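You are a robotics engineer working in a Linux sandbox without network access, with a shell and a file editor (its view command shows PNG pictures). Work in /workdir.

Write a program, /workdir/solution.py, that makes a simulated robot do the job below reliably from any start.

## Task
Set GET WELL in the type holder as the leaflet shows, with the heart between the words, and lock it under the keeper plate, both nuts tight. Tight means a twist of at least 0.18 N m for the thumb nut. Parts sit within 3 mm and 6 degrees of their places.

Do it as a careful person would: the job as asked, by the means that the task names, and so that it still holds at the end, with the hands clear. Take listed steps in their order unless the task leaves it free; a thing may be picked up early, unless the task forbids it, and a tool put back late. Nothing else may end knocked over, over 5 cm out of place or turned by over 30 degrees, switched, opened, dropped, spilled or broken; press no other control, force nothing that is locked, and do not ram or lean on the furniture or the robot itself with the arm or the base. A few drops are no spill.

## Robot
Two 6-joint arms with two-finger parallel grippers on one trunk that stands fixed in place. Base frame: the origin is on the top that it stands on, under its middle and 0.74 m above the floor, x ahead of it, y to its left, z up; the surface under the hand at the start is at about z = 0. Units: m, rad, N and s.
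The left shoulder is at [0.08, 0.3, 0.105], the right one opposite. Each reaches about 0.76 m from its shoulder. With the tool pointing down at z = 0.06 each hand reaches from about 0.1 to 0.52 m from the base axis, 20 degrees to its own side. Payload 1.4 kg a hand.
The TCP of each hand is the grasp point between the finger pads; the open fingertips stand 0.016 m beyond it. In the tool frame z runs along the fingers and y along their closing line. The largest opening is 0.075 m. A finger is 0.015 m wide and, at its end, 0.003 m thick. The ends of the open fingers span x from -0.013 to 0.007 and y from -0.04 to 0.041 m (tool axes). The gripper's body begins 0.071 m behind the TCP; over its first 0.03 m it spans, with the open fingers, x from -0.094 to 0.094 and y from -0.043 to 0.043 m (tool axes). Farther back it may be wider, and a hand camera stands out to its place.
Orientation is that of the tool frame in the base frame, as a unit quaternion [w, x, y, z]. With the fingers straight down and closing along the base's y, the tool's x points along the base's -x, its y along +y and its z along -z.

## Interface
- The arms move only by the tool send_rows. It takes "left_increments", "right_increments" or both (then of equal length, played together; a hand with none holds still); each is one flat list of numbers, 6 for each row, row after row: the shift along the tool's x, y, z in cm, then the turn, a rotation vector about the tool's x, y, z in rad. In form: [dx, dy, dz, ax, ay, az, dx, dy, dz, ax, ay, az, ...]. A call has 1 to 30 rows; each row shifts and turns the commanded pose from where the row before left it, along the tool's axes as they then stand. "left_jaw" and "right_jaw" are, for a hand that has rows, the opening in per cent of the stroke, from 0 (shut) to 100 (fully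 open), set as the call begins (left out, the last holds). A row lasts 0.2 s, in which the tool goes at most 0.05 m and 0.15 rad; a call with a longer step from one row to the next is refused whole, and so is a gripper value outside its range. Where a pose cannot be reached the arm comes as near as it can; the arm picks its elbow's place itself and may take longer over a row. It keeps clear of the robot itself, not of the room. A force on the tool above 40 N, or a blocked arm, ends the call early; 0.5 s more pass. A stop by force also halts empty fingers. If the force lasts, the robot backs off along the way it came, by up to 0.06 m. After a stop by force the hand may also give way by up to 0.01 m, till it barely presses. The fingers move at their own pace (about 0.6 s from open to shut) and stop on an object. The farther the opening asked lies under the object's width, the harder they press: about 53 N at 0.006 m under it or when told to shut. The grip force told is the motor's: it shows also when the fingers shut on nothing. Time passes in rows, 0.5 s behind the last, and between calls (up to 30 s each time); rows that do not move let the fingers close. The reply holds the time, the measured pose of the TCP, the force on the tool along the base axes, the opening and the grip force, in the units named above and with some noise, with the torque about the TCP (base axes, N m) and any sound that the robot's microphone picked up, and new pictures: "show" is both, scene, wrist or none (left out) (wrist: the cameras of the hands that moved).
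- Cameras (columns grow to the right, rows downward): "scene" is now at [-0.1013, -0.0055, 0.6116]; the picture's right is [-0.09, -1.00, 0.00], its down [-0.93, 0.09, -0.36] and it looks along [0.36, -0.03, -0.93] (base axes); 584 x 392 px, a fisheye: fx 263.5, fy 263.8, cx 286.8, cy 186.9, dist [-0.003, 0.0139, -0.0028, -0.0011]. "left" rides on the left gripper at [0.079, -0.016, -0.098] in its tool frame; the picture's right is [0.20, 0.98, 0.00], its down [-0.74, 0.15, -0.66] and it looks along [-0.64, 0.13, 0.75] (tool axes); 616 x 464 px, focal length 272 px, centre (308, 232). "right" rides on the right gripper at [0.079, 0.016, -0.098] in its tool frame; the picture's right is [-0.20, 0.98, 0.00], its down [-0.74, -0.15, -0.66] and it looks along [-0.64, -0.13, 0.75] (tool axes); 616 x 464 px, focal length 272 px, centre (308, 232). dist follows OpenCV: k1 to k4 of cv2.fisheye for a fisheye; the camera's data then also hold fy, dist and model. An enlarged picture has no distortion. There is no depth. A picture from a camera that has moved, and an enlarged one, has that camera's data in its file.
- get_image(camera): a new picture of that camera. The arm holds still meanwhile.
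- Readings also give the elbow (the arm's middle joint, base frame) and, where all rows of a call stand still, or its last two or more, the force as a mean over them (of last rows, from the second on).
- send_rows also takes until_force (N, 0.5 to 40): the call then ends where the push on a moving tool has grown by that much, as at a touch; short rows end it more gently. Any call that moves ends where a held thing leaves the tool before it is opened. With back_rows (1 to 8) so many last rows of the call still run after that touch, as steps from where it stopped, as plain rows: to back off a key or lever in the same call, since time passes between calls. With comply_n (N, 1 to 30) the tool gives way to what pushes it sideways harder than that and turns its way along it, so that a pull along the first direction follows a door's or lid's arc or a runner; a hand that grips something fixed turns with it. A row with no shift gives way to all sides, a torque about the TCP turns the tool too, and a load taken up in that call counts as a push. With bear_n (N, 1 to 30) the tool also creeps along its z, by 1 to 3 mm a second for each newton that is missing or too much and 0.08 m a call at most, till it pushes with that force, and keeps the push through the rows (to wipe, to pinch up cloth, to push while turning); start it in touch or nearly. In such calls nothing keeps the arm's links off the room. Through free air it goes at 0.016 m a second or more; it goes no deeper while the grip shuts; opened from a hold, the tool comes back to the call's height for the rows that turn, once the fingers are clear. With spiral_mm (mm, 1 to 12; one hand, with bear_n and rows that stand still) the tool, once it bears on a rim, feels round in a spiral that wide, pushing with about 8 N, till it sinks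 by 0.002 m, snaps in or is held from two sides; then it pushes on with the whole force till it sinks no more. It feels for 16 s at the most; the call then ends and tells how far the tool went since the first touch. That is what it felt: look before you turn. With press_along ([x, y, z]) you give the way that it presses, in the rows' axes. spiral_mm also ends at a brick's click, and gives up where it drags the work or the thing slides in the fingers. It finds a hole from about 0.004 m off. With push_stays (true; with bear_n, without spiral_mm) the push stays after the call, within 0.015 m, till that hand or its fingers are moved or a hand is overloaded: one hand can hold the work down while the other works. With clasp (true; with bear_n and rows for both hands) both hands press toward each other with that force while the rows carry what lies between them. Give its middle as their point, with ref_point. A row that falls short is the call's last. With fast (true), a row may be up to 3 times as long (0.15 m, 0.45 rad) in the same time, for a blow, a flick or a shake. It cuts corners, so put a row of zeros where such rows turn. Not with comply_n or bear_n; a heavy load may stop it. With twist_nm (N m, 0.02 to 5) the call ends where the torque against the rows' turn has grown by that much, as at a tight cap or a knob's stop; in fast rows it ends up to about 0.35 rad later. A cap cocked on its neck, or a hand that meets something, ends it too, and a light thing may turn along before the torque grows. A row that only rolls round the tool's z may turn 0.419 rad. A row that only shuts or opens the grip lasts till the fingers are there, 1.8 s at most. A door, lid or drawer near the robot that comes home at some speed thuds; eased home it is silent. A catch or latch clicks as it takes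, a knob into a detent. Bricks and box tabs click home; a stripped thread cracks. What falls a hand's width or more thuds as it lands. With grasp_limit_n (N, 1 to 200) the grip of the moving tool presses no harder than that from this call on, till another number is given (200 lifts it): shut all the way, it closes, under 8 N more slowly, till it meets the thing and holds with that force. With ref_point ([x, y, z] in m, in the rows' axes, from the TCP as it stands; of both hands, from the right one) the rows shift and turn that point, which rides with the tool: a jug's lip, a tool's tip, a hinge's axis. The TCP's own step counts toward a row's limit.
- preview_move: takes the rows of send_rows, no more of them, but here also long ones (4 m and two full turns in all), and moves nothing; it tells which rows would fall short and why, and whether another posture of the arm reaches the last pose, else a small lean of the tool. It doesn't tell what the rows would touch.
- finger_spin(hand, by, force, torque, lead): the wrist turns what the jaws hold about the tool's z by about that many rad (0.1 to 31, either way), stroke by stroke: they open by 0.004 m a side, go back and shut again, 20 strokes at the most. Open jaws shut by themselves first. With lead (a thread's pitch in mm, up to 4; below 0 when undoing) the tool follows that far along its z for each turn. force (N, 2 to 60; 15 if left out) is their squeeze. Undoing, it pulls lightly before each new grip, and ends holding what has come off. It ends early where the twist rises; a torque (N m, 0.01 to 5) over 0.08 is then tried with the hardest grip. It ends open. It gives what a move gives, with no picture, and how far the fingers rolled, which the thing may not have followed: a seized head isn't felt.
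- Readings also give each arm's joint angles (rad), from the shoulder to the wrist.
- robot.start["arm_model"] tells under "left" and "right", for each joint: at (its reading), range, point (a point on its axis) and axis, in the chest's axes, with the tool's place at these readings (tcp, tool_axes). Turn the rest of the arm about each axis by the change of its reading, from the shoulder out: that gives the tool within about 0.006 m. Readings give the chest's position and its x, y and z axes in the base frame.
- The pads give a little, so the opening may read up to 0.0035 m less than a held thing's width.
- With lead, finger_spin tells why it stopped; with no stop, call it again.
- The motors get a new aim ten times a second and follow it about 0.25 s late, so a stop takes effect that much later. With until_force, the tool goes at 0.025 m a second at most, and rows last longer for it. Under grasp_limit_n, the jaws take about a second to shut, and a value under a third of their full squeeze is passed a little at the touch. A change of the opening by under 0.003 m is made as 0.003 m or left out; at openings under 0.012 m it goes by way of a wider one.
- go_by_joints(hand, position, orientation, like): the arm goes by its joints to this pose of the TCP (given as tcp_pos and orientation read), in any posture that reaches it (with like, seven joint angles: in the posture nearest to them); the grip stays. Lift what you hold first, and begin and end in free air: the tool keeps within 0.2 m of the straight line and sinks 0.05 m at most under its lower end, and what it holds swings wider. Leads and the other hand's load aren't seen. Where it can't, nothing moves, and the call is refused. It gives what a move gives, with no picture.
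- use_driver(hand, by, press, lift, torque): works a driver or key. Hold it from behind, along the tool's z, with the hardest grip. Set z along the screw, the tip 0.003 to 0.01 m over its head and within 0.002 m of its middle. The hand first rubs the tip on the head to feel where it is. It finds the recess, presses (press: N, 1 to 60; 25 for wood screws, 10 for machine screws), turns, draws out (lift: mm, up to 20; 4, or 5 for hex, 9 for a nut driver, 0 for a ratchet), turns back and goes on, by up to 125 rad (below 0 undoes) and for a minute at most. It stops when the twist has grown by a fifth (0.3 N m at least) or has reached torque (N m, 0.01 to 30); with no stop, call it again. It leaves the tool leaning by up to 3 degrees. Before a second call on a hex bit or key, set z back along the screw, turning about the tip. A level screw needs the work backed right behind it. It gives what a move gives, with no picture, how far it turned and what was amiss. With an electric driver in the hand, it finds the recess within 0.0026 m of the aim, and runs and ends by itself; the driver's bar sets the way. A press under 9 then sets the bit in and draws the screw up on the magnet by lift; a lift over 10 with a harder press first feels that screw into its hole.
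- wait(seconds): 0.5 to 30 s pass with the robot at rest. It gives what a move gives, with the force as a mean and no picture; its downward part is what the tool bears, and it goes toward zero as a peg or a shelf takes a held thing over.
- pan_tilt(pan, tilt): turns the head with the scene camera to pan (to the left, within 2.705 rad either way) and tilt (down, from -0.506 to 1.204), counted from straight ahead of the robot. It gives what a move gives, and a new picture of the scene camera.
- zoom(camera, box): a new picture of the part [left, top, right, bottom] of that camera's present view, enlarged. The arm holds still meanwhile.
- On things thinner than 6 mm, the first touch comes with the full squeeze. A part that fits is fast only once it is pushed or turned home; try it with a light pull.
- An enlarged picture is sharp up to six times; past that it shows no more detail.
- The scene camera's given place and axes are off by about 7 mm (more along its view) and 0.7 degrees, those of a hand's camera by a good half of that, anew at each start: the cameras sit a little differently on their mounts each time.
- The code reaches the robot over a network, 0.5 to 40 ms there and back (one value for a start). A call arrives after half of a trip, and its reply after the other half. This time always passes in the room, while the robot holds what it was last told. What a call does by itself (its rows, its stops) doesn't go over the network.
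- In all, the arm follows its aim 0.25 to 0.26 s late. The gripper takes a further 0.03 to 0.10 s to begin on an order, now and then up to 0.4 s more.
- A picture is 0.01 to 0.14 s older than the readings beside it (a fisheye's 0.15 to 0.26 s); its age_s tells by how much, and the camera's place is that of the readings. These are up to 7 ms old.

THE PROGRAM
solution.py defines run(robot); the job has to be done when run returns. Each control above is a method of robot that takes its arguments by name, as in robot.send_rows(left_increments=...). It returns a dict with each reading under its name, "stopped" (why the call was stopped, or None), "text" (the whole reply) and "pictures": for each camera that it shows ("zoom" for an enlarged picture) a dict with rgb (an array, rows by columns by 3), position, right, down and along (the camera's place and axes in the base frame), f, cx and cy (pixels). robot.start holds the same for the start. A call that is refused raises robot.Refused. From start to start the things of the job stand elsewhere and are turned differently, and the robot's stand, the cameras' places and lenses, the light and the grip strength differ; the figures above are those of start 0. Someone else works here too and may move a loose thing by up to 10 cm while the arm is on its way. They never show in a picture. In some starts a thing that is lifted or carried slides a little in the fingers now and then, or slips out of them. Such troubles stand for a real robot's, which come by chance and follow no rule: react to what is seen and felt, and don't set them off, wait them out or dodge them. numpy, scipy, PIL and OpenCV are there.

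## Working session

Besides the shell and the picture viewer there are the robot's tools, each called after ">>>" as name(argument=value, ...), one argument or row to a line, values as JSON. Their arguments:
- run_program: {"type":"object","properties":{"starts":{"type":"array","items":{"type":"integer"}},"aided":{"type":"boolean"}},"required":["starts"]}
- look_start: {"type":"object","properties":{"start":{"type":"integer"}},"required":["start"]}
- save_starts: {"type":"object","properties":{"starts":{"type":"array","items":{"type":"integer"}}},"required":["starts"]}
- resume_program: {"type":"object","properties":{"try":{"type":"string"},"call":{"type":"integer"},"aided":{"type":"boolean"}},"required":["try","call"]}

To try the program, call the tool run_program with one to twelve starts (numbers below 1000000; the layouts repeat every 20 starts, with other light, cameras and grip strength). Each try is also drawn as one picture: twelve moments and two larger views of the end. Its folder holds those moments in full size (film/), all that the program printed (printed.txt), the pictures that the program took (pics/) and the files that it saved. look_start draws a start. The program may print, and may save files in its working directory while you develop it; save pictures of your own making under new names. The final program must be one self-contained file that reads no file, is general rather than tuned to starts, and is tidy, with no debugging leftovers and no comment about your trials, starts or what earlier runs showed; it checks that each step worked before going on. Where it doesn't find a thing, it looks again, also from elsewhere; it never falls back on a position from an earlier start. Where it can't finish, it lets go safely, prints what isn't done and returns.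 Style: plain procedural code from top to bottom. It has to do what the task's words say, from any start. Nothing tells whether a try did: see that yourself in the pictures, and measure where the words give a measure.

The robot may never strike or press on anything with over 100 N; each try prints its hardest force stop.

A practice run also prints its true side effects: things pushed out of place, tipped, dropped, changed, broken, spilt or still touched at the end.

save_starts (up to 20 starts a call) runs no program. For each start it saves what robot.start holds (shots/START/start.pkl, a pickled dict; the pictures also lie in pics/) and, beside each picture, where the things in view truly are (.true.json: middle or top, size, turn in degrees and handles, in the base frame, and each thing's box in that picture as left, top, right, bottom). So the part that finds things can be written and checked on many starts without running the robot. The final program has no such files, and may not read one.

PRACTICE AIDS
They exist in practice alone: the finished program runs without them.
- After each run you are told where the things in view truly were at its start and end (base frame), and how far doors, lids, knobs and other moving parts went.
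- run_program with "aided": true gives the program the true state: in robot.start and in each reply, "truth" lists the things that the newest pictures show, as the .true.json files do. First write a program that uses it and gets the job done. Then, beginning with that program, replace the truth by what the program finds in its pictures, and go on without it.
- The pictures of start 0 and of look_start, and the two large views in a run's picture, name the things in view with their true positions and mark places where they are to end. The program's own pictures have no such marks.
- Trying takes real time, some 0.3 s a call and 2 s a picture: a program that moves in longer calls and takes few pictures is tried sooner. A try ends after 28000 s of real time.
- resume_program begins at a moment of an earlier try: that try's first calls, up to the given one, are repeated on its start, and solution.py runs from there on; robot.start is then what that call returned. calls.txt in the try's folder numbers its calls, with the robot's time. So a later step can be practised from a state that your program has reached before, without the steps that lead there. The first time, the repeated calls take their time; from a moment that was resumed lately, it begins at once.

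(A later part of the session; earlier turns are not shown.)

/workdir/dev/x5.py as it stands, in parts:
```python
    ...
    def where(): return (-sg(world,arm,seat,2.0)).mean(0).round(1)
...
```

```bash
cd /workdir/dev && cat > d12.py <<'E'
import pickle,glob,numpy as np,itertools
F=np.array([6,15,14,10,10,11])*1e-3
runs=[pickle.load(open(f,'rb')) for f in sorted(glob.glob('lagdata/*.pkl'))]
lever=np.array([400,400,350,230,170,30.])
def ev(own,other,stuckown=1.0,stuckother=0.0,lo=0.8,hi=3.5):
    errs=[]
    for d in runs:
        lag={a:np.array([-F,F]) for a in('left','right')}
        for e in d:
            L=lag[e['arm']];b,a,aim=e['before'],e['after'],e['aim']
            obs=aim-a
            # way of last motion: sign of aim-after relative to the middle
            ways=np.where(np.abs(aim-e['aim0'])>1e-4,np.sign(aim-e['lag'].mean(0)-e['goal']),0)
            if not e['learn']: continue
            if e['n']==1:
                err=np.zeros(6)
                for s,w in enumerate((-1,1)):
                    m=(ways==w)
                    # where would the joint have ended, had this model aimed?
                    moved=w*(a-b)>0.0015
                    err+=m*moved*(L[s]-obs)
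                errs.append(err*lever)
            for s,w in enumerate((-1,1)):
                stuck=w*(a-b)<0.0015
                known=(ways==w)&(~stuck|(w*(obs-L[s])>0))
                d_=known*(obs-L[s])
                L[s]+=np.where(stuck,stuckown,own)*d_
                L[1-s]+=np.where(stuck,stuckother,other)*d_
            width=np.clip(L[1]-L[0],lo*F,hi*F)
            lag[e['arm']]=np.clip(L.mean(0),-.04,.04)+np.outer([-.5,.5],width)
    n=np.linalg.norm(np.array(errs),axis=1)
    return len(n),np.percentile(n,[50,90,99,99.7]).round(2),n.max().round(1),(n>6).sum()
for p in [(0.6,0),(0.6,0.3),(0.6,0.45),(0.6,0.6),(0.8,0.6),(0.4,0.2),(0.4,0.3),(0.6,0.45,1,0.5),(0.6,0.45,1,0.8),(0.6,0.45,0.7,0.5),(0.6,0,1,0,1.2,2.6),(0.6,0.45,1,0.7,1.2,2.6),(0.7,0.5,1,0.7,1.2,2.6),(0.5,0.35,0.8,0.6,1.2,2.8)]:
    print(p,ev(*p))
E
python d12.py
```

```text
(0.6, 0) (2069, array([1.58, 3.72, 7.3 , 8.82]), np.float64(12.1), np.int64(39))
(0.6, 0.3) (2069, array([1.88, 3.97, 7.58, 9.69]), np.float64(13.9), np.int64(51))
(0.6, 0.45) (2069, array([ 2.22,  4.67,  7.95, 10.73]), np.float64(15.5), np.int64(91))
(0.6, 0.6) (2069, array([ 3.67,  8.37, 12.92, 14.68]), np.float64(17.0), np.int64(488))
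(0.8, 0.6) (2069, array([ 2.21,  4.72,  8.13, 10.82]), np.float64(14.5), np.int64(98))
(0.4, 0.2) (2069, array([2.  , 4.12, 7.69, 9.84]), np.float64(15.2), np.int64(62))
(0.4, 0.3) (2069, array([ 2.33,  4.76,  8.26, 10.21]), np.float64(16.4), np.int64(98))
(0.6, 0.45, 1, 0.5) (2069, array([1.91, 4.07, 7.48, 9.25]), np.float64(14.0), np.int64(54))
(0.6, 0.45, 1, 0.8) (2069, array([1.75, 3.86, 7.23, 8.53]), np.float64(12.9), np.int64(40))
(0.6, 0.45, 0.7, 0.5) (2069, array([1.71, 3.82, 6.92, 8.47]), np.float64(13.0), np.int64(41))
(0.6, 0, 1, 0, 1.2, 2.6) (2069, array([1.6 , 3.59, 6.99, 8.32]), np.float64(11.6), np.int64(36))
(0.6, 0.45, 1, 0.7, 1.2, 2.6) (2069, array([1.76, 3.84, 7.14, 8.75]), np.float64(13.1), np.int64(37))
(0.7, 0.5, 1, 0.7, 1.2, 2.6) (2069, array([1.74, 3.84, 7.25, 8.81]), np.float64(13.0), np.int64(44))
(0.5, 0.35, 0.8, 0.6, 1.2, 2.8) (2069, array([1.69, 3.75, 7.03, 8.27]), np.float64(13.2), np.int64(38))
```

```bash
cd /workdir && ./build.sh final && cat src/a_geometry.py src/b_things.py
```

```text
2125 solution.py
"""Sets GET, a heart and WELL in the type holder and locks the row under the keeper plate.

Lengths are in millimetres and angles in radians, in the base frame. A pose is a 4 x 4 matrix.
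"""
import itertools

import cv2
import numpy as np
from scipy.optimize import least_squares
from scipy.spatial import ConvexHull
from scipy.spatial.transform import Rotation

# ---------------------------------------------------------------- poses

X, Y, Z = np.eye(3)
DEGREE = np.pi / 180


def turn(vector):
    """The pose that turns by a rotation vector."""
    pose = np.eye(4)
    pose[:3, :3] = cv2.Rodrigues(np.array(vector, float))[0]
    return pose


def shift(vector):
    """The pose that shifts by a vector."""
    pose = np.eye(4)
    pose[:3, 3] = vector
    return pose


def inverse(pose):
    return np.linalg.inv(pose)


def length(vector):
    return np.linalg.norm(vector, axis=-1)


def unit(vector):
    return vector / np.maximum(length(vector), 1e-12)[..., None]


def wrap(value, period=2 * np.pi):
    return (value + period / 2) % period - period / 2


def apply(pose, points):
    return np.asarray(points, float) @ pose[:3, :3].T + pose[:3, 3]


def turn_of(pose):
    return Rotation.from_matrix(pose[:3, :3]).as_rotvec()


def heading(pose):
    return np.arctan2(pose[1, 0], pose[0, 0])


def tilt_of(pose):
    return np.arccos(np.clip(pose[2, 2], -1, 1))


def nudged(pose, step):
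    """The pose shifted by step[:3] and turned about its own origin by step[3:], both along the base axes."""
    result = turn(step[3:]) @ pose
    result[:3, 3] = pose[:3, 3] + step[:3]
    return result


def difference(pose, origin):
    """The step that nudges origin into pose."""
    return np.r_[pose[:3, 3] - origin[:3, 3], turn_of(pose @ inverse(origin))]


def standing(x, y, z, angle):
    return shift([x, y, z]) @ turn(Z * angle)


def box(half_x, half_y, low, high):
    """The corners of a box that is centred on the z axis."""
    return np.array(list(itertools.product((-half_x, half_x), (-half_y, half_y), (low, high))), float)


def drum(radius, low, high, sides=12):
    """The corners of a prism round the z axis."""
    angles = np.arange(sides) * 2 * np.pi / sides
    return np.array([(radius * np.cos(a), radius * np.sin(a), z) for a in angles for z in (low, high)])


DOWNWARD = turn(Y * np.pi)


# ---------------------------------------------------------------- the things of the job

ROW = ("G", "E", "T", "heart", "W", "E", "L", "L")
MAT_TOP, GRID = 6.0, 25.0
HOLDER_TOP, POCKET_PITCH, POCKET_DEPTH = 23.0, 19.6, 7.0
STUD_X, STUD_TOP = 104.0, 22.0
SHOULDER, BLOCK_TOP = 12.4, 24.4
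PLATE_SEAT, PLATE_THICKNESS, REST_TOP = 5.0, 6.0, 15.0
NUT_HEIGHT, NUT_SEAT, NUT_TRAVEL = 18.0, PLATE_SEAT + PLATE_THICKNESS, 5.0
FINGERTIP = 16.0


def edge(start, end, face, other_face=None, step=1.5, trim=0.8):
    """Points of a straight edge, each with the edge's direction and the normals of the faces that meet there."""
    start, end = np.array(start, float), np.array(end, float)
    way, size = unit(end - start), length(end - start)
    points = start + np.linspace(trim, size - trim, max(2, int(size / step)))[:, None] * way
    rest = np.r_[way, face, face if other_face is None else other_face]
    return np.c_[points, np.tile(rest, (len(points), 1))]


def rim(half_x, half_y, z, face, other_face=None, at=(0, 0), **spacing):
    """The edges of a level rectangle; a face is given by the outward and the upward part of its normal."""
    sides = []
    for out in (X, Y, -X, -Y):
        middle, half = np.r_[at, z] + out * [half_x, half_y, 0], np.cross(Z, out) * [half_x, half_y, 0]
        normals = [out * outward + Z * upward for outward, upward in (face, other_face or face)]
        sides.append(edge(middle - half, middle + half, *normals, **spacing))
    return np.vstack(sides)


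def posts(half_x, half_y, low, high):
    """The upright edges of a box."""
    return np.vstack([edge((sx * half_x, sy * half_y, low), (sx * half_x, sy * half_y, high), sx * X, sy * Y)
                      for sx in (-1, 1) for sy in (-1, 1)])


def ring(radius, z, face, at=(0, 0), count=32):
    """The edge of a level circle."""
    angles = np.arange(count) * 2 * np.pi / count
    out = np.c_[np.cos(angles), np.sin(angles), 0 * angles]
    normals = out * face[0] + Z * face[1]
    return np.c_[np.r_[at, z] + radius * out, np.cross(Z, out), normals, normals]


def make_shape(edges, solids=(), cores=()):
    """edges show in pictures, solids hide other things, and cores hide the shape's own edges."""
    return {"edges": np.vstack(edges), "solids": list(solids), "cores": list(cores)}


UP, SIDE, DOWN, BEVEL, UNDERCUT, INSIDE = (0, 1), (1, 0), (0, -1), (0.7, 0.7), (0.8, -0.6), (-1, 0)
POCKET_XS = (np.arange(len(ROW)) - (len(ROW) - 1) / 2) * POCKET_PITCH
STUD_XS = (-STUD_X, STUD_X)

# A block's origin is under its foot, and y points to the top of its letter.
BLOCK = make_shape(
    [rim(7.28, 8.26, BLOCK_TOP, UP, BEVEL), rim(8.03, 9.01, 23.67, SIDE, BEVEL), rim(8.03, 9.01, 12.25, SIDE),
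     rim(7.72, 12.68, SHOULDER, UP, BEVEL), rim(8.06, 13.02, 12.1, SIDE, BEVEL), rim(8.06, 13.02, 1.66, SIDE, UNDERCUT),
     rim(7.0, 12.0, 0, DOWN, UNDERCUT), posts(8, 12.96, 1.66, 12), posts(8, 8.98, SHOULDER, 23.7)],
    [box(8.3, 13.3, 0.5, 12.7), box(8.3, 9.3, 12, 24.7)], [box(7.3, 12.3, 0.9, 11.8), box(7.4, 8.4, 5, 23.7)])

# The holder's origin is in its top face, x runs along the row and the red stripe lies at -y.
HOLDER = make_shape(
    [rim(124, 36, 0, UP, trim=6, step=2), rim(125, 37, -1, BEVEL, trim=6, step=2),
     rim(90, 1.95, 0, UP, at=(0, -32.45), step=2)]
    + [rim(9.08, 14.08, 0, UP, at=(x, 0), step=2) for x in POCKET_XS]
    + [rim(8.25, 13.28, -1.15, INSIDE, at=(x, 0), step=2, trim=2) for x in POCKET_XS]
    + [ring(*circle, (x, 0)) for x in STUD_XS for circle in ((12, 3.5, BEVEL), (12, 0, (1, -0.2)))]
    + [ring(1.95, STUD_TOP, UP, (x, 0), 12) for x in STUD_XS],
    [box(125, 37, -17, 0)] + [drum(3.3, 0, STUD_TOP) + X * x for x in STUD_XS],
    [drum(radius, 0, top) + X * x for x in STUD_XS for radius, top in ((11.4, 3.4), (2.9, 20.5))])

# The plate's and a nut's origins are in their undersides.
PLATE = make_shape(
    [rim(118, 20, 5.55, UP, trim=7, step=2.5), rim(118, 20, 1, SIDE, trim=7, step=2.5),
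     rim(78, 9.87, 5.55, UP, trim=2, step=2.5), rim(77.3, 9.5, 1.5, INSIDE, trim=2, step=2.5)]
    + [ring(3.44, 5.6, UP, (x, 0), 20) for x in STUD_XS],
    [box(118.5, 5.7, 0, 6) + Y * y for y in (-14.8, 14.8)] + [box(20.7, 20, 0, 6) + X * x for x in (-97.8, 97.8)],
    [box(116, 4.5, 1.5, 5.2) + Y * y for y in (-14.8, 14.8)])
NUT = make_shape(
    [ring(13.05, NUT_HEIGHT, UP, count=48), ring(14.05, 17, BEVEL, count=48), ring(14.05, 9, (1, -0.1), count=48),
     ring(3.73, NUT_HEIGHT, UP, count=40),
     ring(14.05, 9, DOWN, count=48), ring(8, 9, DOWN), ring(8, 0, DOWN), ring(3.73, 0, DOWN, count=24)],
    [drum(14.8, 8, NUT_HEIGHT), drum(8, 0, 9)], [drum(13, 9.5, 17.5), drum(7.3, 0.5, 10)])

SHAPES = {"block": BLOCK, "nut": NUT, "plate": PLATE, "holder": HOLDER}
MIDDLES = {"block": Z * 12, "nut": Z * 12, "plate": Z * 3, "holder": Z * 0}
CORNERS = {"block": np.vstack([box(8, 13, 1, 12.2), box(7.9, 8.9, 24, 24)[::2]]),
           "nut": np.vstack([drum(14, 9, NUT_HEIGHT, 24), drum(8, 0, 9)]),
           "plate": np.vstack([box(half, 20, 0, PLATE_THICKNESS) for half in (13, 39, 65, 91, 118)])}


def middle_of(thing):
    return apply(thing["pose"], MIDDLES[thing["kind"]])


def on_floor(kind, pose):
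    """The pose shifted so that the thing touches the level zero, with its middle over the origin."""
    return shift(-np.r_[apply(pose, MIDDLES[kind])[:2], apply(pose, CORNERS[kind])[:, 2].min()]) @ pose


def solids_of(things):
    return [apply(thing["pose"], corners) for thing in things for corners in SHAPES[thing["kind"]]["solids"]]


def finger_shape(gap):
    """Both fingers in the tool's frame: the outline that a hand camera sees when they are wide open, and their bulk."""
    inner = [(4, 0, 16), (-6.15, 0, 16), (-17.25, 0, 4), (-25.7, 0, -8), (-34.1, 0, -20)]
    outer = [(5, 3.3, 11), (4.9, 5.7, -2), (5, 7.7, -13)]
    tip = [(6, -0.3, 16.5), (-7, -0.3, 16.5), (6, 3.2, 16.5), (-7, 3.2, 16.5)]
    waist = [(7, -0.3, -14), (-31, -0.3, -14), (6.5, 8.6, -14), (-31, 6, -14)]
    root = [(12, 2, -72), (-62, 2, -72), (12, 30, -52), (12, 22, -72), (-62, 16, -72)]
    edges, solids = [], []
    for side in (-1, 1):
        lines = [(np.array(line) + Y * gap / 2) * [1, side, 1] for line in (inner, outer, tip + waist, waist + root)]
        edges += [edge(start, end, X, -Z, step=1) for line in lines[:2] for start, end in zip(line, line[1:])]
        solids += lines[2:]
    return make_shape(edges, solids)


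def sign_masks(step):
    """Pictures of the signs that a block may bear, as they lie on its face."""
    def arc(start, end):
        angles = np.linspace(start, end, 24) * DEGREE
        return np.c_[4.75 * np.cos(angles), 5.3 * np.sin(angles)]

    def bar(y, left, right):
        return [(left, y), (right, y)]

    def stem(x, top=5.1):
        return [(x, -5.1), (x, top)]

    strokes = {"E": [stem(-3.9), bar(5.2, -3.9, 3.8), bar(0, -3.9, 3.2), bar(-5.2, -3.9, 4.1)],
               "F": [stem(-3.4), bar(5.2, -3.4, 3.8), bar(-0.6, -3.4, 3.6)],
               "L": [stem(-3.4), bar(-5.2, -3.4, 3.8)],
               "T": [stem(0), bar(5.2, -4.4, 4.4)],
               "W": [[(-5.6, 5.3), (-3, -5.3), (0, 5.3), (3, -5.3), (5.6, 5.3)]],
               "C": [arc(38, 322)],
               "G": [arc(40, 322), [(1.7, -0.7), (4.7, -0.7), (4.7, -3.6)]]}
    t = np.linspace(0, 2 * np.pi, 60)
    heart = 0.42 * np.c_[16 * np.sin(t) ** 3, 13 * np.cos(t) - 5 * np.cos(2 * t) - 2 * np.cos(3 * t) - np.cos(4 * t) + 2.5]
    masks = {}
    for name, lines in {**strokes, "heart": [heart]}.items():
        canvas = np.zeros((180, 160), np.uint8)
        lines = [np.round(np.array(line) * [10, -10] + [80, 90]).astype(np.int32) for line in lines]
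        if name == "heart":
            cv2.fillPoly(canvas, lines, 255)
        else:
            cv2.polylines(canvas, lines, False, 255, 24)
        masks[name] = cv2.resize(canvas, (round(16 / step), round(18 / step)), interpolation=cv2.INTER_AREA) / 255
    return masks
```

```bash
cd /workdir && cat src/c_vision.py
```

```text
# ---------------------------------------------------------------- pictures

def camera_pose(picture):
    left, _, right = np.linalg.svd(np.c_[picture["right"], picture["down"], picture["along"]])
    pose = shift(1000 * np.array(picture["position"]))
    pose[:3, :3] = left @ right
    return pose


def make_view(picture):
    """A pinhole picture with its camera's pose, a smoothed copy for edges and its level of grain."""
    rgb = np.ascontiguousarray(picture["rgb"][..., :3], np.uint8)
    soft = cv2.GaussianBlur(np.sqrt(rgb.astype(np.float32) + 4), (0, 0), 0.7)
    grain = float(np.median(length(soft[::3, 1::2][:, :200] - soft[::3, ::2][:, :200])))
    return {"rgb": rgb, "soft": soft, "grain": max(0.06, grain), "maps": {}, "f": float(picture["f"]),
            "centre": np.array([picture["cx"], picture["cy"]]) - 0.5, "pose": camera_pose(picture)}


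def project(view, points):
    seen = apply(inverse(view["pose"]), points)
    return seen[..., :2] / np.maximum(seen[..., 2:], 1.0) * view["f"] + view["centre"]


def camera_rays(view, pixels):
    flat = (np.asarray(pixels, float) - view["centre"]) / view["f"]
    return np.concatenate([flat, np.ones_like(flat[..., :1])], -1)


def on_level(view, pixels, height):
    """Where the rays through the pixels meet a level plane."""
    rays = camera_rays(view, pixels) @ view["pose"][:3, :3].T
    eye = view["pose"][:3, 3]
    return eye + rays * (height - eye[2]) / np.minimum(rays[..., 2:], -1e-3)


def in_picture(view, pixels, margin=4):
    rows, columns = view["rgb"].shape[:2]
    return ((pixels > margin) & (pixels < np.array([columns, rows]) - 1 - margin)).all(-1)


def sample(image, pixels):
    pixels = np.asarray(pixels, np.float32)
    return cv2.remap(image, pixels[..., 0], pixels[..., 1], cv2.INTER_LINEAR, borderMode=cv2.BORDER_REPLICATE)


def flat_picture(view, image, pose, half_x, half_y, step):
    """The image as it lies on the x-y plane of a pose, with x to the right and y upward."""
    x, y = np.meshgrid(np.arange(step / 2 - half_x, half_x, step), np.arange(half_y - step / 2, -half_y, -step))
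    return sample(image, project(view, apply(pose, np.stack([x, y, 0 * x], -1))))


def outline_mask(view, solids):
    mask = np.zeros(view["rgb"].shape[:2], np.uint8)
    for corners in solids:
        hull = cv2.convexHull(np.round(8 * np.clip(project(view, corners), -4000, 4000)).astype(np.int32))
        cv2.fillConvexPoly(mask, hull, 1, shift=3)
    return mask > 0


def colours(view, blur=1.0):
    """Red, green and blue, smoothed and kept above zero."""
    return np.moveaxis(cv2.GaussianBlur(view["rgb"].astype(np.float32), (0, 0), blur) + 3, -1, 0)


def hues(view, blur=1.5):
    """How green and how warm each pixel is, whatever its brightness."""
    red, green, blue = np.log(colours(view, blur))
    return green - (red + blue) / 2, red - blue


def mat_mask(view):
    greenness, warmth = hues(view)
    return (greenness > 0.1) & (warmth > -0.55) & (warmth < 0.33)


def plate_mask(view):
    red, green, blue = colours(view, 0.5)
    return (blue > 1.5 * red) & (blue > 1.25 * green)


def square(size):
    return np.ones((max(2, round(size)),) * 2, np.uint8)


def pieces(mask, least):
    """The pixels of each connected piece of a mask that has at least so many."""
    count, labels, stats, _ = cv2.connectedComponentsWithStats(mask.astype(np.uint8))
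    return [np.argwhere(labels == k)[:, ::-1].astype(float) for k in range(1, count) if stats[k, 4] >= least]


# ---------------------------------------------------------------- the camera's pose from the mat's grid

def grid_lines(view):
    """Points on the mat's thin bright lines, and the lines' directions there."""
    scale = float(np.clip(0.6 + view["f"] / 600, 1.0, 2.6))
    on_mat = cv2.erode(mat_mask(view).astype(np.uint8), square(2 * round(2 * scale) + 1), borderValue=0) > 0
    if on_mat.sum() < 2000:
        return np.zeros((0, 2)), np.zeros((0, 2))
    grey = cv2.GaussianBlur(np.log(view["rgb"].astype(np.float32).sum(2) + 20), (0, 0), scale)
    slope_y, slope_x = np.gradient(grey)
    xx, yy = (cv2.Sobel(grey, cv2.CV_32F, dx, dy, ksize=1) for dx, dy in ((2, 0), (0, 2)))
    xy = np.gradient(slope_x, axis=0)
    even, odd = (cv2.GaussianBlur(part, (0, 0), 1.5 * scale) for part in (xx - yy, 2 * xy))
    angle, strength = 0.5 * np.arctan2(-odd, -even), np.hypot(even, odd)
    nx, ny = np.cos(angle), np.sin(angle)
    bend = xx * nx * nx + 2 * xy * nx * ny + yy * ny * ny
    offset = -(slope_x * nx + slope_y * ny) / np.minimum(bend, -1e-9)
    crest = on_mat & (np.abs(offset * nx) <= 0.5) & (np.abs(offset * ny) <= 0.5) & (-bend > 0.6 * strength)
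    crest &= strength > 2 * np.percentile(strength[on_mat], 40)
    y, x = np.nonzero(crest)
    keep = slice(None, None, len(x) // 4000 + 1)
    return np.c_[x + (offset * nx)[crest], y + (offset * ny)[crest]][keep], np.c_[-ny[crest], nx[crest]][keep]


def grid_pose(view, guess):
    """The camera's pose in the grid's frame, true in x and y up to whole squares; None if the grid is unclear."""
    pixels, directions = grid_lines(view)
    if len(pixels) < 300:
        return None
    rays, axes = camera_rays(view, pixels), guess[:3, :3]
    planes = unit(np.cross(rays, np.c_[directions, np.zeros(len(rays))]))
    for width in (0.15, 0.1, 0.06, 0.04, 0.03, 0.03):
        normals = planes @ axes.T
        along = (np.abs(normals[:, 1]) < np.abs(normals[:, 0])).astype(int)
        miss, slopes = normals[np.arange(len(along)), along], np.cross(normals, np.eye(3)[along])
        weighted = slopes.T / (1 + (miss / width) ** 2) ** 2
        axes = turn(np.linalg.solve(weighted @ slopes + np.eye(3), -weighted @ miss))[:3, :3] @ axes
    keep = (np.abs(miss) < 0.12) & (unit(rays @ axes.T)[:, 2] < -0.35)
    rays, across = rays[keep], 1 - along[keep]
    if np.bincount(across, minlength=2).min() < 80:
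        return None
    each, ways = np.arange(len(rays)), rays @ axes.T
    spans = -ways[each, across] / ways[:, 2]
    heights = guess[2, 3] - MAT_TOP + np.arange(-20, 20, 0.5)
    waves = np.exp(2j * np.pi * np.outer(heights, spans) / GRID) * unit(ways)[:, 2] ** 2
    sums = np.array([waves[:, across == axis].sum(1) for axis in (0, 1)])
    best = np.abs(sums).sum(0).argmax()
    eye = np.r_[-np.angle(sums[:, best]) * GRID / (2 * np.pi), heights[best]]
    for width in (3, 2, 1, 0.7, 0.5, 0.3, 0.3, 0.3):
        ways = rays @ axes.T
        spans = -ways[each, across] / ways[:, 2]
        slopes = np.c_[np.eye(2)[across], spans] * (-eye[2] / ways[:, 2:])
        blur = length((slopes @ axes)[:, :2]) / 120
        miss = wrap(eye[across] + eye[2] * spans, GRID) / blur
        slopes = np.c_[np.eye(2)[across], spans, np.cross(ways, slopes)] / blur[:, None]
        weighted = slopes.T / (1 + (miss / width) ** 2) ** 2
        step = np.linalg.solve(weighted @ slopes + 1e-6 * np.eye(6), -weighted @ miss)
        eye, axes = eye + step[:3], turn(step[3:])[:3, :3] @ axes
    spread = np.sqrt(np.diag(np.linalg.inv(weighted @ slopes + 1e-6 * np.eye(6))))
    pose = shift(eye + Z * MAT_TOP)
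    pose[:3, :3] = axes
    clear = (np.abs(miss) < 0.4).mean() > 0.66 and spread[3:].max() < 0.01
    return pose if clear and length(difference(pose, guess)[3:]) < 15 * DEGREE else None


# ---------------------------------------------------------------- fitting a thing's edges to a picture

def placed(pose, edges):
    result = (edges.reshape(-1, 4, 3) @ pose[:3, :3].T).reshape(-1, 12)
    result[:, :3] += pose[:3, 3]
    return result


def hidden(view, points, solids):
    """Which points lie behind any of the convex solids."""
    result = np.zeros(len(points), bool)
    ways = unit(view["pose"][:3, 3] - points)
    for corners in solids:
        faces = ConvexHull(corners).equations
        rates = ways @ faces[:, :3].T
        meets = -(points @ faces[:, :3].T + faces[:, 3]) / np.where(np.abs(rates) < 1e-9, 1e-9, rates)
        enter, leave = np.where(rates < 0, meets, -1e9).max(1), np.where(rates >= 0, meets, 1e9).min(1)
        result |= (enter < leave) & (leave > 0.3)
    return result


def visible_edges(view, shape, pose, others=()):
    edges = placed(pose, shape["edges"])
    ways = unit(view["pose"][:3, 3] - edges[:, :3])
    keep = np.maximum((ways * edges[:, 6:9]).sum(1), (ways * edges[:, 9:]).sum(1)) > 0.1
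    keep &= in_picture(view, project(view, edges[:, :3]))
    keep[keep] = ~hidden(view, edges[keep, :3], [apply(pose, core) for core in shape["cores"]] + list(others))
    return shape["edges"][keep]


def nearest_edges(view, edges, width):
    """For each point of placed edges: the normal in the picture, the way to an edge there and that edge's weight."""
    pixels = project(view, edges[:, :3])
    along = unit(project(view, edges[:, :3] + 0.1 * edges[:, 3:6]) - pixels)
    normals = np.c_[-along[:, 1], along[:, 0]]
    offsets = np.arange(-int(3 * width) - 2.5, int(3 * width) + 2.6, 0.5)
    lines = pixels[:, None] + offsets[:, None] * normals[:, None]
    profiles = sum(sample(view["soft"], lines + k * along[:, None]) for k in range(-2, 3)) / 5
    steps = length(profiles[:, 2:] - profiles[:, :-2])
    before, peak, after = steps[:, :-2], steps[:, 1:-1], steps[:, 2:]
    places = offsets[2:-2] + 0.25 * np.clip((before - after) / np.minimum(before - 2 * peak + after, -1e-6), -2, 2)
    strength = np.clip(np.where((peak > before) & (peak >= after), peak, 0) / view["grain"] - 1.1, 0, 4)
    best = (np.arange(len(edges)), (strength ** 0.7 * np.exp(-0.5 * (places / width) ** 2)).argmax(1))
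    return normals, places[best], np.minimum(strength[best] / 2.5, 1)


def fit_edges(view, shape, pose, spread, reach=1.0, others=(), about=None):
    """Moves a shape from pose onto the edges within reach in the picture; gives its pose and how well it matches.

    spread tells how far the shape may lie from the pose `about` along and about each base axis.
    """
    about = pose if about is None else about
    firmness = np.diag(1 / np.square(spread, dtype=float))
    eye, axes = view["pose"][:3, 3], view["pose"][:3, :3]
    first = max(1.0, reach * view["f"] / length(pose[:3, 3] - eye))
    for count, width in enumerate(np.geomspace(first, 0.8, 8)):
        if count % 3 == 0:
            shown = visible_edges(view, shape, pose, others)
        if len(shown) < 12:
            return pose, 0.0
        edges = placed(pose, shown)
        normals, miss, weights = nearest_edges(view, edges, width)
        seen = (edges[:, :3] - eye) @ axes
        slopes = np.c_[normals, -(normals * seen[:, :2]).sum(1) / seen[:, 2]] * view["f"] / seen[:, 2:] @ axes.T
        slopes = np.c_[slopes, np.cross(edges[:, :3] - pose[:3, 3], slopes)]
        weighted = slopes.T * weights / (1 + (miss / width) ** 2) ** 2 * min(1, 200 / len(miss)) / width ** 2
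        pull = weighted @ miss + firmness @ difference(about, pose)
        pose = nudged(pose, np.linalg.solve(weighted @ slopes + firmness, pull))
    _, miss, weights = nearest_edges(view, placed(pose, shown), 1.0)
    return pose, float(np.mean(weights * np.exp(-0.5 * miss ** 2)))


def edge_strength(view, pixels, along, reach):
    """How strong an edge runs along a direction about each of the pixels, within a square of about the reach."""
    size = int(reach / 2 + 0.5) * 2 + 1
    if size not in view["maps"]:
        down, across = np.gradient(cv2.GaussianBlur(view["soft"], (0, 0), 1.0), axis=(0, 1))
        maps = []
        for angle in np.arange(8) * np.pi / 8:
            ahead = length(across * np.cos(angle) + down * np.sin(angle))
            aside = length(down * np.cos(angle) - across * np.sin(angle))
            strength = np.tanh(np.maximum(ahead - 1.5 * aside, 0) / (2 * view["grain"])).astype(np.float32)
            maps.append(cv2.blur(cv2.dilate(strength, np.ones((size, size), np.uint8)), (size, size)))
        view["maps"][size] = np.pad(maps, ((0, 0), (1, 1), (1, 1)), constant_values=0.25)
    maps, kinds = view["maps"][size], np.round(np.arctan2(along[..., 0], -along[..., 1]) * 8 / np.pi).astype(int) % 8
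    pixels = np.clip(pixels + 1.5, 0, np.array(maps.shape[:0:-1]) - 1).astype(int)
    return maps[kinds, pixels[..., 1], pixels[..., 0]]


def best_fit(fits):
    return max(fits, key=lambda fit: fit[1])


def search_edges(view, shape, pose, spread, shifts, angles=(0,), others=(), tries=5):
    """Tries a shape at all the shifts and turns about z, fits the likeliest places and gives the best fit."""
    shown = visible_edges(view, shape, pose, others)
    if len(shown) < 12:
        return pose, 0.0
    shown = shown[::len(shown) // 300 + 1]
    gap = np.sort(length(shifts - shifts[0]))[1]
    scores, reach = [], gap * view["f"] / length(pose[:3, 3] - view["pose"][:3, 3])
    for angle in angles:
        edges = placed(nudged(pose, np.r_[0, 0, 0, Z * angle]), shown)
        along = project(view, edges[:, :3] + 0.1 * edges[:, 3:6]) - project(view, edges[:, :3])
        scores.append(edge_strength(view, project(view, edges[:, :3] + shifts[:, None]), along, reach).mean(1))
    scores, fits = np.array(scores), []
    for _ in range(tries):
        angle, place = np.unravel_index(scores.argmax(), scores.shape)
        start = nudged(pose, np.r_[shifts[place], Z * angles[angle]])
        fits.append(fit_edges(view, shape, start, spread, 0.7 * gap, others, pose))
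        scores[:, length(shifts - shifts[place]) < 1.6 * gap] = 0
    return best_fit(fits)


def lattice(gap, *reaches):
    """Shifts a gap apart, within a reach along each of x, y and z."""
    return np.array(list(itertools.product(*[np.arange(-(r // gap), r // gap + 1) * gap for r in reaches])), float)
```

```bash
cd /workdir && cat src/d_find.py
```

```text
# ---------------------------------------------------------------- finding the things in a picture

def tilted(angles, axes=1, spin=4):
    """Turns that tilt a thing by the angles (in degrees) about so many of its level axes, at every heading."""
    ways = [np.array([np.sin(a), np.cos(a), 0]) for a in np.arange(axes) * np.pi / axes]
    tilts = np.array([turn(way * angle * DEGREE) for angle in angles for way in ways])
    return (np.array([turn(Z * a) for a in np.arange(0, 360, spin) * DEGREE])[:, None] @ tilts).reshape(-1, 4, 4)


# How a thing may rest, the commonest way first: the turns, how many to try, how far the tilt may differ, and a bonus.
RESTING = {
    "block": [(tilted([0]), 2, 0.015, 0.06), (tilted([14, 28], 6), 5, 0.15, 0), (tilted([90]), 2, 0.04, 0.03),
              (tilted([90, 107]) @ turn(Z * np.pi / 2), 2, 0.08, 0.02), (tilted([180]), 2, 0.03, 0.03),
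              (tilted(range(42, 170, 14), 12, 8), 8, 0.2, 0)],
    "nut": [(tilted([0], spin=360), 1, 0.02, 0.06), (tilted([180], spin=360), 1, 0.02, 0.03),
            (tilted([56, 90]), 3, 0.05, 0.02), (tilted(range(15, 170, 15), spin=10), 5, 0.2, 0)]}
ANY_TURN = tilted(range(10, 180, 12), 12, 8)
NUDGES = np.vstack([np.eye(6)[2:], -np.eye(6)[2:]]) * [0, 0, 3, 0.17, 0.17, 0.17]
WAYS = np.c_[np.cos(np.arange(24) * np.pi / 12), np.sin(np.arange(24) * np.pi / 12)]
CLEAR_MERITS = {"block": 2.05, "nut": 1.75}
SIGN_STEP, MAP_STEP = 0.4, 2.0
SIGNS = sign_masks(SIGN_STEP)


def colour_masks(view, kind):
    """Masks of what may be a block's brass, with and without glints and redder things, or a nut's dark grey at several limits of brightness."""
    scale = view["f"] / view["pose"][2, 3]
    red, green, blue = colours(view, 1.0 if kind == "block" else 1.5)
    if kind == "block":
        yellow = np.log(np.maximum(green, 0.75 * red) / blue)
        brass = (yellow > np.clip(np.median(yellow), 0, 0.3) + 0.33) & (red > 0.6 * green)
        shiny = brass | ((green > 215) & (yellow > 0.1))
        redder = cv2.dilate((brass & (green - blue < 0.53 * (red - blue))).astype(np.uint8), square(5)) > 0
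        masks = [cv2.morphologyEx(mask.astype(np.uint8), cv2.MORPH_OPEN, square(0.6 * scale))
                 for mask in (brass, shiny, shiny & ~redder)]
        return [cv2.morphologyEx(mask, cv2.MORPH_CLOSE, square(1.5 * scale)) > 0 for mask in masks]
    greenness, warmth = hues(view)
    grey = (greenness < 0.12) & (np.abs(warmth) < 0.45)
    masks = [green < np.where(grey, limit, share * limit) for share in (0, 0.3) for limit in (110, 80, 58, 42)]
    return [cv2.morphologyEx(mask.astype(np.uint8), cv2.MORPH_OPEN, square(3 * scale + 1)) > 0 for mask in masks]


def widths_of(view, pixels):
    """The least and the greatest width of a patch, if it lies just above the table."""
    middle = pixels.mean(0)
    distance = length(on_level(view, middle, 17) - view["pose"][:3, 3]) * unit(camera_rays(view, middle))[2] ** 1.5
    return np.sort(cv2.minAreaRect(pixels.astype(np.float32))[1]) * distance / view["f"]


def patches(view, kind, covering):
    """The pixels of each patch that is coloured and sized like things of a kind, leaving out what the solids cover."""
    covered = cv2.dilate(outline_mask(view, covering).astype(np.uint8), square(2.5 * view["f"] / view["pose"][2, 3])) > 0
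    narrowest, shortest, longest = {"block": (10, 16, 85), "nut": (14, 22, 48)}[kind]
    found = []
    for mask in colour_masks(view, kind):
        for pixels in pieces(mask & ~covered, 40):
            width, size = widths_of(view, pixels)
            compact = len(pixels) > 0.2 * cv2.contourArea(cv2.convexHull(pixels.astype(np.int32)))
            again = any(length(pixels.mean(0) - other.mean(0)) < 0.2 * len(other) ** 0.5 and len(pixels) > 0.85 * len(other)
                        for other in found)
            if width > narrowest and shortest < size < longest and compact and not again and in_picture(view, pixels, 0).all():
                found.append(pixels)
    return found


def distinct_best(kind, turns, middles, errors, count):
    """The poses of so many of the turns, each about its middle, that have the least errors and are unlike one another."""
    guesses = []
    for _ in range(count):
        best = errors.argmin()
        guesses.append(shift(middles[best]) @ turns[best] @ shift(-MIDDLES[kind]))
        alike = (np.abs(turns[:, :3, 0] @ turns[best, :3, 0]) > 0.97) & (turns[:, :3, 2] @ turns[best, :3, 2] > 0.97)
        errors = np.where(alike, np.inf, errors)
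    return guesses


def turned_outlines(view, kind, turns, pixel, lift):
    """For each turn of a thing that is seen at a pixel and lifted off the table: its middle's height, and its extent in all ways."""
    corners = (CORNERS[kind] - MIDDLES[kind]) @ turns[:, :3, :3].transpose(0, 2, 1)
    heights = MAT_TOP / 2 + 1 + lift - corners[..., 2].min(1, keepdims=True)
    return heights, ((project(view, corners + on_level(view, pixel, heights)[:, None]) - pixel) @ WAYS.T).max(1)


def outline_guesses(view, kind, pixels, turns, count, highest):
    """The poses, out of the given turns and up to a height above the table, whose outlines are most like a patch."""
    middle = pixels.mean(0, keepdims=True)
    heights, outlines = turned_outlines(view, kind, turns, middle, 0)
    outline, drops = ((pixels - middle) @ WAYS.T).max(0), view["pose"][2, 3] - heights
    scales = np.clip(outline.mean() / outlines.mean(1, keepdims=True), 1, drops / (drops - highest))
    miss = outline - scales * outlines
    offsets = miss @ WAYS / 12
    middles = on_level(view, middle + offsets, view["pose"][2, 3] - drops / scales)
    return distinct_best(kind, turns, middles, (miss - offsets @ WAYS.T).std(1), count)


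def edge_guesses(view, pixels, lift, count):
    """The poses of a block, lifted so far off the table, that best meet the picture's edges; a patch may show only part of it."""
    middle, eye, axes = pixels.mean(0, keepdims=True), view["pose"][:3, 3], ANY_TURN[:, :3, :3].transpose(0, 2, 1)
    heights, outlines = turned_outlines(view, "block", ANY_TURN, middle, lift)
    scale = view["f"] / length(on_level(view, middle, heights).mean(0) - eye)
    miss, offsets = (((pixels - middle) @ WAYS.T).max(0) - outlines) / scale, 0
    for _ in range(10):
        steps = miss / (1 + (np.minimum(miss, 0) / 1.5) ** 2) @ WAYS / 12
        miss, offsets = miss - steps @ WAYS.T, offsets + steps
    middles = on_level(view, middle + scale * offsets, heights)[:, None]
    points, ways, *faces = (part @ axes for part in np.split(BLOCK["edges"][::3] - np.r_[MIDDLES["block"], np.zeros(9)], 4, 1))
    shown = np.max([(face * unit(eye - middles)).sum(-1) for face in faces], 0) > 0.1
    places, shifts = project(view, points + middles), lattice(2.5, 2.5, 2.5, 0)[:, :2]
    along = project(view, points + middles + 0.1 * ways) - places
    errors = np.array([0.02 * length(np.maximum(miss - aside @ WAYS.T, -1.5))
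                       - np.average(edge_strength(view, places + scale * aside, along, 2.5 * scale), 1, shown) for aside in shifts])
    middles = on_level(view, middle + scale * (offsets + shifts[errors.argmin(0)]), heights)
    return distinct_best("block", ANY_TURN, middles, errors.min(0), count)


def facing(view, pose):
    """How squarely a block's face is turned to the camera, from -1 to 1."""
    return unit(view["pose"][:3, 3] - apply(pose, Z * BLOCK_TOP)) @ pose[:3, 2]


def read_sign(view, pose):
    """The sign on a block's face, how well it matches, and the block's pose turned to the sign's top."""
    if facing(view, pose) < 0.3:
        return None, 0.0, pose
    face = pose @ shift(Z * (BLOCK_TOP + 0.5))
    _, green, blue = (np.log(flat_picture(view, colour, face, 8, 9, SIGN_STEP) + 2) for colour in colours(view, 0.6))
    eye = apply(inverse(face), view["pose"][:3, 3])
    relief, blur = eye[:2] / eye[2] * [1, -1] / SIGN_STEP, max(1.0, 0.9 * length(eye) / view["f"] / SIGN_STEP)
    matches = []
    for (name, mask), half_turns in itertools.product(SIGNS.items(), (0, 1)):
        mask = np.rot90(mask, 2 * half_turns).astype(np.float32)
        mask = np.max([cv2.warpAffine(mask, np.c_[np.eye(2), share * relief], mask.shape[::-1]) for share in (-0.5, 0, 0.5)], 0)
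        pattern = cv2.GaussianBlur(mask, (0, 0), blur)[3:-3, 2:-2].copy()
        match = max(cv2.matchTemplate(ink, pattern, cv2.TM_CCOEFF_NORMED).max() for ink in (-green, 0.7 * blue - green))
        matches.append((float(match), name, half_turns))
    match, name, half_turns = max(matches)
    return (name, match, pose @ turn(Z * np.pi * half_turns)) if match > 0.72 else (None, 0.0, pose)


def fit_thing(view, kind, pose, spread, reach, others):
    """A sighting of a thing near a pose: its pose, its sign, and a merit for how well the picture bears them out."""
    if reach > 3:
        pose, score = search_edges(view, SHAPES[kind], pose, spread, lattice(2, reach, reach, 0), others=others, tries=2)
    else:
        pose, score = fit_edges(view, SHAPES[kind], pose, spread, reach, others)
    sign, match, pose = read_sign(view, pose) if kind == "block" and score > 0.3 else (None, 0.0, pose)
    blank = kind == "block" and sign is None and facing(view, pose) > 0.5
    return {"kind": kind, "pose": pose, "sign": sign, "match": match, "score": score,
            "merit": score + 0.4 * match - 0.15 * blank + 0.9}


def overlap(view, pixels, corners):
    """How much of a patch and of the outline of some corners is common to both."""
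    patch, outline = np.zeros(view["rgb"].shape[:2], np.uint8), outline_mask(view, [corners])
    cv2.fillConvexPoly(patch, cv2.convexHull(pixels.astype(np.int32)), 1)
    return (outline & (patch > 0)).sum() / (outline | (patch > 0)).sum()


def best_of(fits):
    return max(fits, key=lambda fit: fit["merit"])


def fit_patch(view, kind, pixels, others):
    """The block or nut that a patch shows, in whatever way it rests; from near, also on top of other things."""
    def rated(guess, spread, bonus):
        fit = fit_thing(view, kind, guess, spread, 1.3 if kind == "block" else 8, others)
        sunk = any((faces @ np.r_[middle_of(fit), 1]).max() < 0 for faces in hulls)
        return {**fit, "merit": fit["merit"] + overlap(view, pixels, apply(fit["pose"], CORNERS[kind])) - 0.9 + bonus - 0.4 * sunk}

    fits, near, hulls = [], view["pose"][2, 3] < 400, [ConvexHull(corners).equations for corners in others]
    for highest, (turns, count, sway, bonus) in itertools.product((0, 40) if near else (0,), RESTING[kind][:6 if near else -1]):
        fits += [rated(guess, [4, 4, 3 + highest / 20, sway, sway, 0.15], bonus - highest / 1000)
                 for guess in outline_guesses(view, kind, pixels, turns, count, highest)]
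        if best_of(fits)["merit"] > CLEAR_MERITS[kind]:
            return best_of(fits)
    for count in (0, 5, 2, 1) if near and kind == "block" else ():
        if best_of(fits)["score"] > 0.78:
            break
        likeliest = [fit["pose"] @ shift(MIDDLES[kind]) for fit in sorted(fits, key=lambda fit: -fit["merit"])[:count]]
        guesses = [nudged(pose, step) @ shift(-MIDDLES[kind]) for pose in likeliest for step in NUDGES]
        guesses = guesses or [guess for lift in (2, 12, 19) for guess in edge_guesses(view, pixels, lift, 8)]
        fits += [rated(guess, [4, 4, 6, 0.15, 0.15, 0.15], -0.03) for guess in guesses]
    return best_of(fits)


def fit_touching(view, kind, pixels, covering, others):
    """The things that a patch shows: one, or several blocks that touch, which are peeled off one by one."""
    size = widths_of(view, pixels)[1]
    whole = [fit_patch(view, kind, pixels, others)] if size < 50 else []
    if kind == "nut" or size < 30 or (whole and whole[0]["merit"] > 1.55):
        return whole
    along = pixels @ np.linalg.eigh(np.cov(pixels.T))[1][:, 1]
    along = (along - along.min()) / np.ptp(along) * size
    first = best_of([fit_patch(view, kind, end, others) for depth in (18, 25) for end in (pixels[along < depth], pixels[along > size - depth])])
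    if first["merit"] < max([1.3] + [fit["merit"] for fit in whole]):
        return whole
    hull, covering = cv2.convexHull(pixels.astype(np.float32)), covering + solids_of([first])
    rests = [rest for rest in patches(view, kind, covering) if cv2.pointPolygonTest(hull, rest.mean(0), False) > 0]
    return [first] + [fit for rest in rests if len(rest) < 0.85 * len(pixels)
                      for fit in fit_touching(view, kind, rest, covering, others + solids_of([first]))]


def one_each(fits):
    """The sightings that are worth noting, only the best where several show the same thing."""
    fits = sorted((fit for fit in fits if fit["merit"] > 1.3 and -8 < middle_of(fit)[2] < 70), key=lambda fit: -fit["merit"])
    return [fit for k, fit in enumerate(fits) if all(length(middle_of(fit) - middle_of(other)) > 14 for other in fits[:k])]


def things_in(view, hand=(), known=(), near=None):
    """The blocks and nuts that a picture shows besides the hand and the known things; all, or those about a point."""
    fits = []
    for kind in ("block", "nut"):
        covering = [*hand, *solids_of([thing for thing in known if thing["kind"] == kind])]
        for pixels in patches(view, kind, covering):
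            if near is None or length(on_level(view, pixels, near[2]) - near).min() < 28:
                fits += fit_touching(view, kind, pixels, covering, [*hand, *solids_of(known)])
    return one_each(fits)


def fit_plate(view, about, others):
    """The keeper plate near a pose: on its rest, on the mat, or lying across or against other things."""
    spread, fits = [20, 20, 8, 0.15, 0.15, 0.05], []
    lying = [standing(*about[:2, 3], floor, heading(about)) @ on_floor("plate", turn(Y * slope) @ turn(X * roll * DEGREE))
             for slope in (0, 0.08, -0.08, 0.16, -0.16) for roll in (0, 14, -14, 28, -28, 45, -45)
             for floor in (REST_TOP, MAT_TOP, HOLDER_TOP, 38)]
    for pose in [about] + lying:
        fits.append(search_edges(view, PLATE, pose, spread, lattice(2.5, 25, 25, 0), np.arange(-3, 4) * DEGREE, others, 3))
        if fits[-1][1] > 0.88:
            break
    for _ in range(3):
        fits.append(search_edges(view, PLATE, best_fit(fits)[0], spread, lattice(2, 12, 12, 10), others=others))
    pose, score = best_fit(fits)
    return {"kind": "plate", "pose": pose, "sign": None, "match": 0.0, "score": score, "merit": score + 0.8}


def top_view(views, level):
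    """The pictures joined into one of a level plane, as a camera would see it from far above."""
    top = {"f": 1e5 / MAP_STEP, "centre": np.array([279.5, 159.5]),
           "pose": standing(280, -140, 1e5 + level, np.pi / 2) @ DOWNWARD, "rgb": np.zeros((320, 560, 3), np.uint8)}
    points = on_level(top, np.dstack(np.meshgrid(np.arange(560), np.arange(320))), level)
    best = np.ones(points.shape[:2])
    for view in views:
        pixels = project(view, points)
        off_centre = np.abs(2 * pixels / view["rgb"].shape[1::-1] - 1).max(-1)
        top["rgb"][off_centre < best] = sample(view["rgb"], pixels)[off_centre < best]
        best = np.minimum(best, off_centre)
    return top


def find_bar(top, mask, level, size, widest):
    """The pose of the long piece of a mask that is nearest to a size, or None."""
    bars = []
    for pixels in pieces(cv2.morphologyEx(mask.astype(np.uint8), cv2.MORPH_CLOSE, square(3)), 60):
        middle, sides, angle = cv2.minAreaRect(on_level(top, pixels, level)[:, :2].astype(np.float32))
        angle = angle * DEGREE + (np.pi / 2 if sides[1] > sides[0] else 0)
        if abs(max(sides) - size) < 0.25 * size and min(sides) < widest:
            bars.append((abs(max(sides) - size), standing(*middle, level, angle)))
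    return min(bars, key=lambda bar: bar[0])[1] if bars else None


def find_holder_and_plate(views):
    """Where the scene's pictures show the holder, by its red stripe, and the blue plate, as far as they show them."""
    top = top_view(views, HOLDER_TOP)
    red, green, blue = colours(top, 0.5)
    stripe = find_bar(top, (red > 1.45 * green) & (red > 1.35 * blue), HOLDER_TOP, 180, 14)
    plate = find_bar(top, plate_mask(top), REST_TOP + PLATE_THICKNESS, 236, 65)
    found = {} if plate is None else {"plate": plate @ shift(-Z * PLATE_THICKNESS)}
    if stripe is not None:
        mat, sides = mat_mask(top).astype(np.float32), [stripe @ turn(Z * angle) @ shift(Y * 32.5) for angle in (0, np.pi)]
        found["holder"] = min(sides, key=lambda side: flat_picture(top, mat, side, 110, 14, MAP_STEP).mean())
    return found
```

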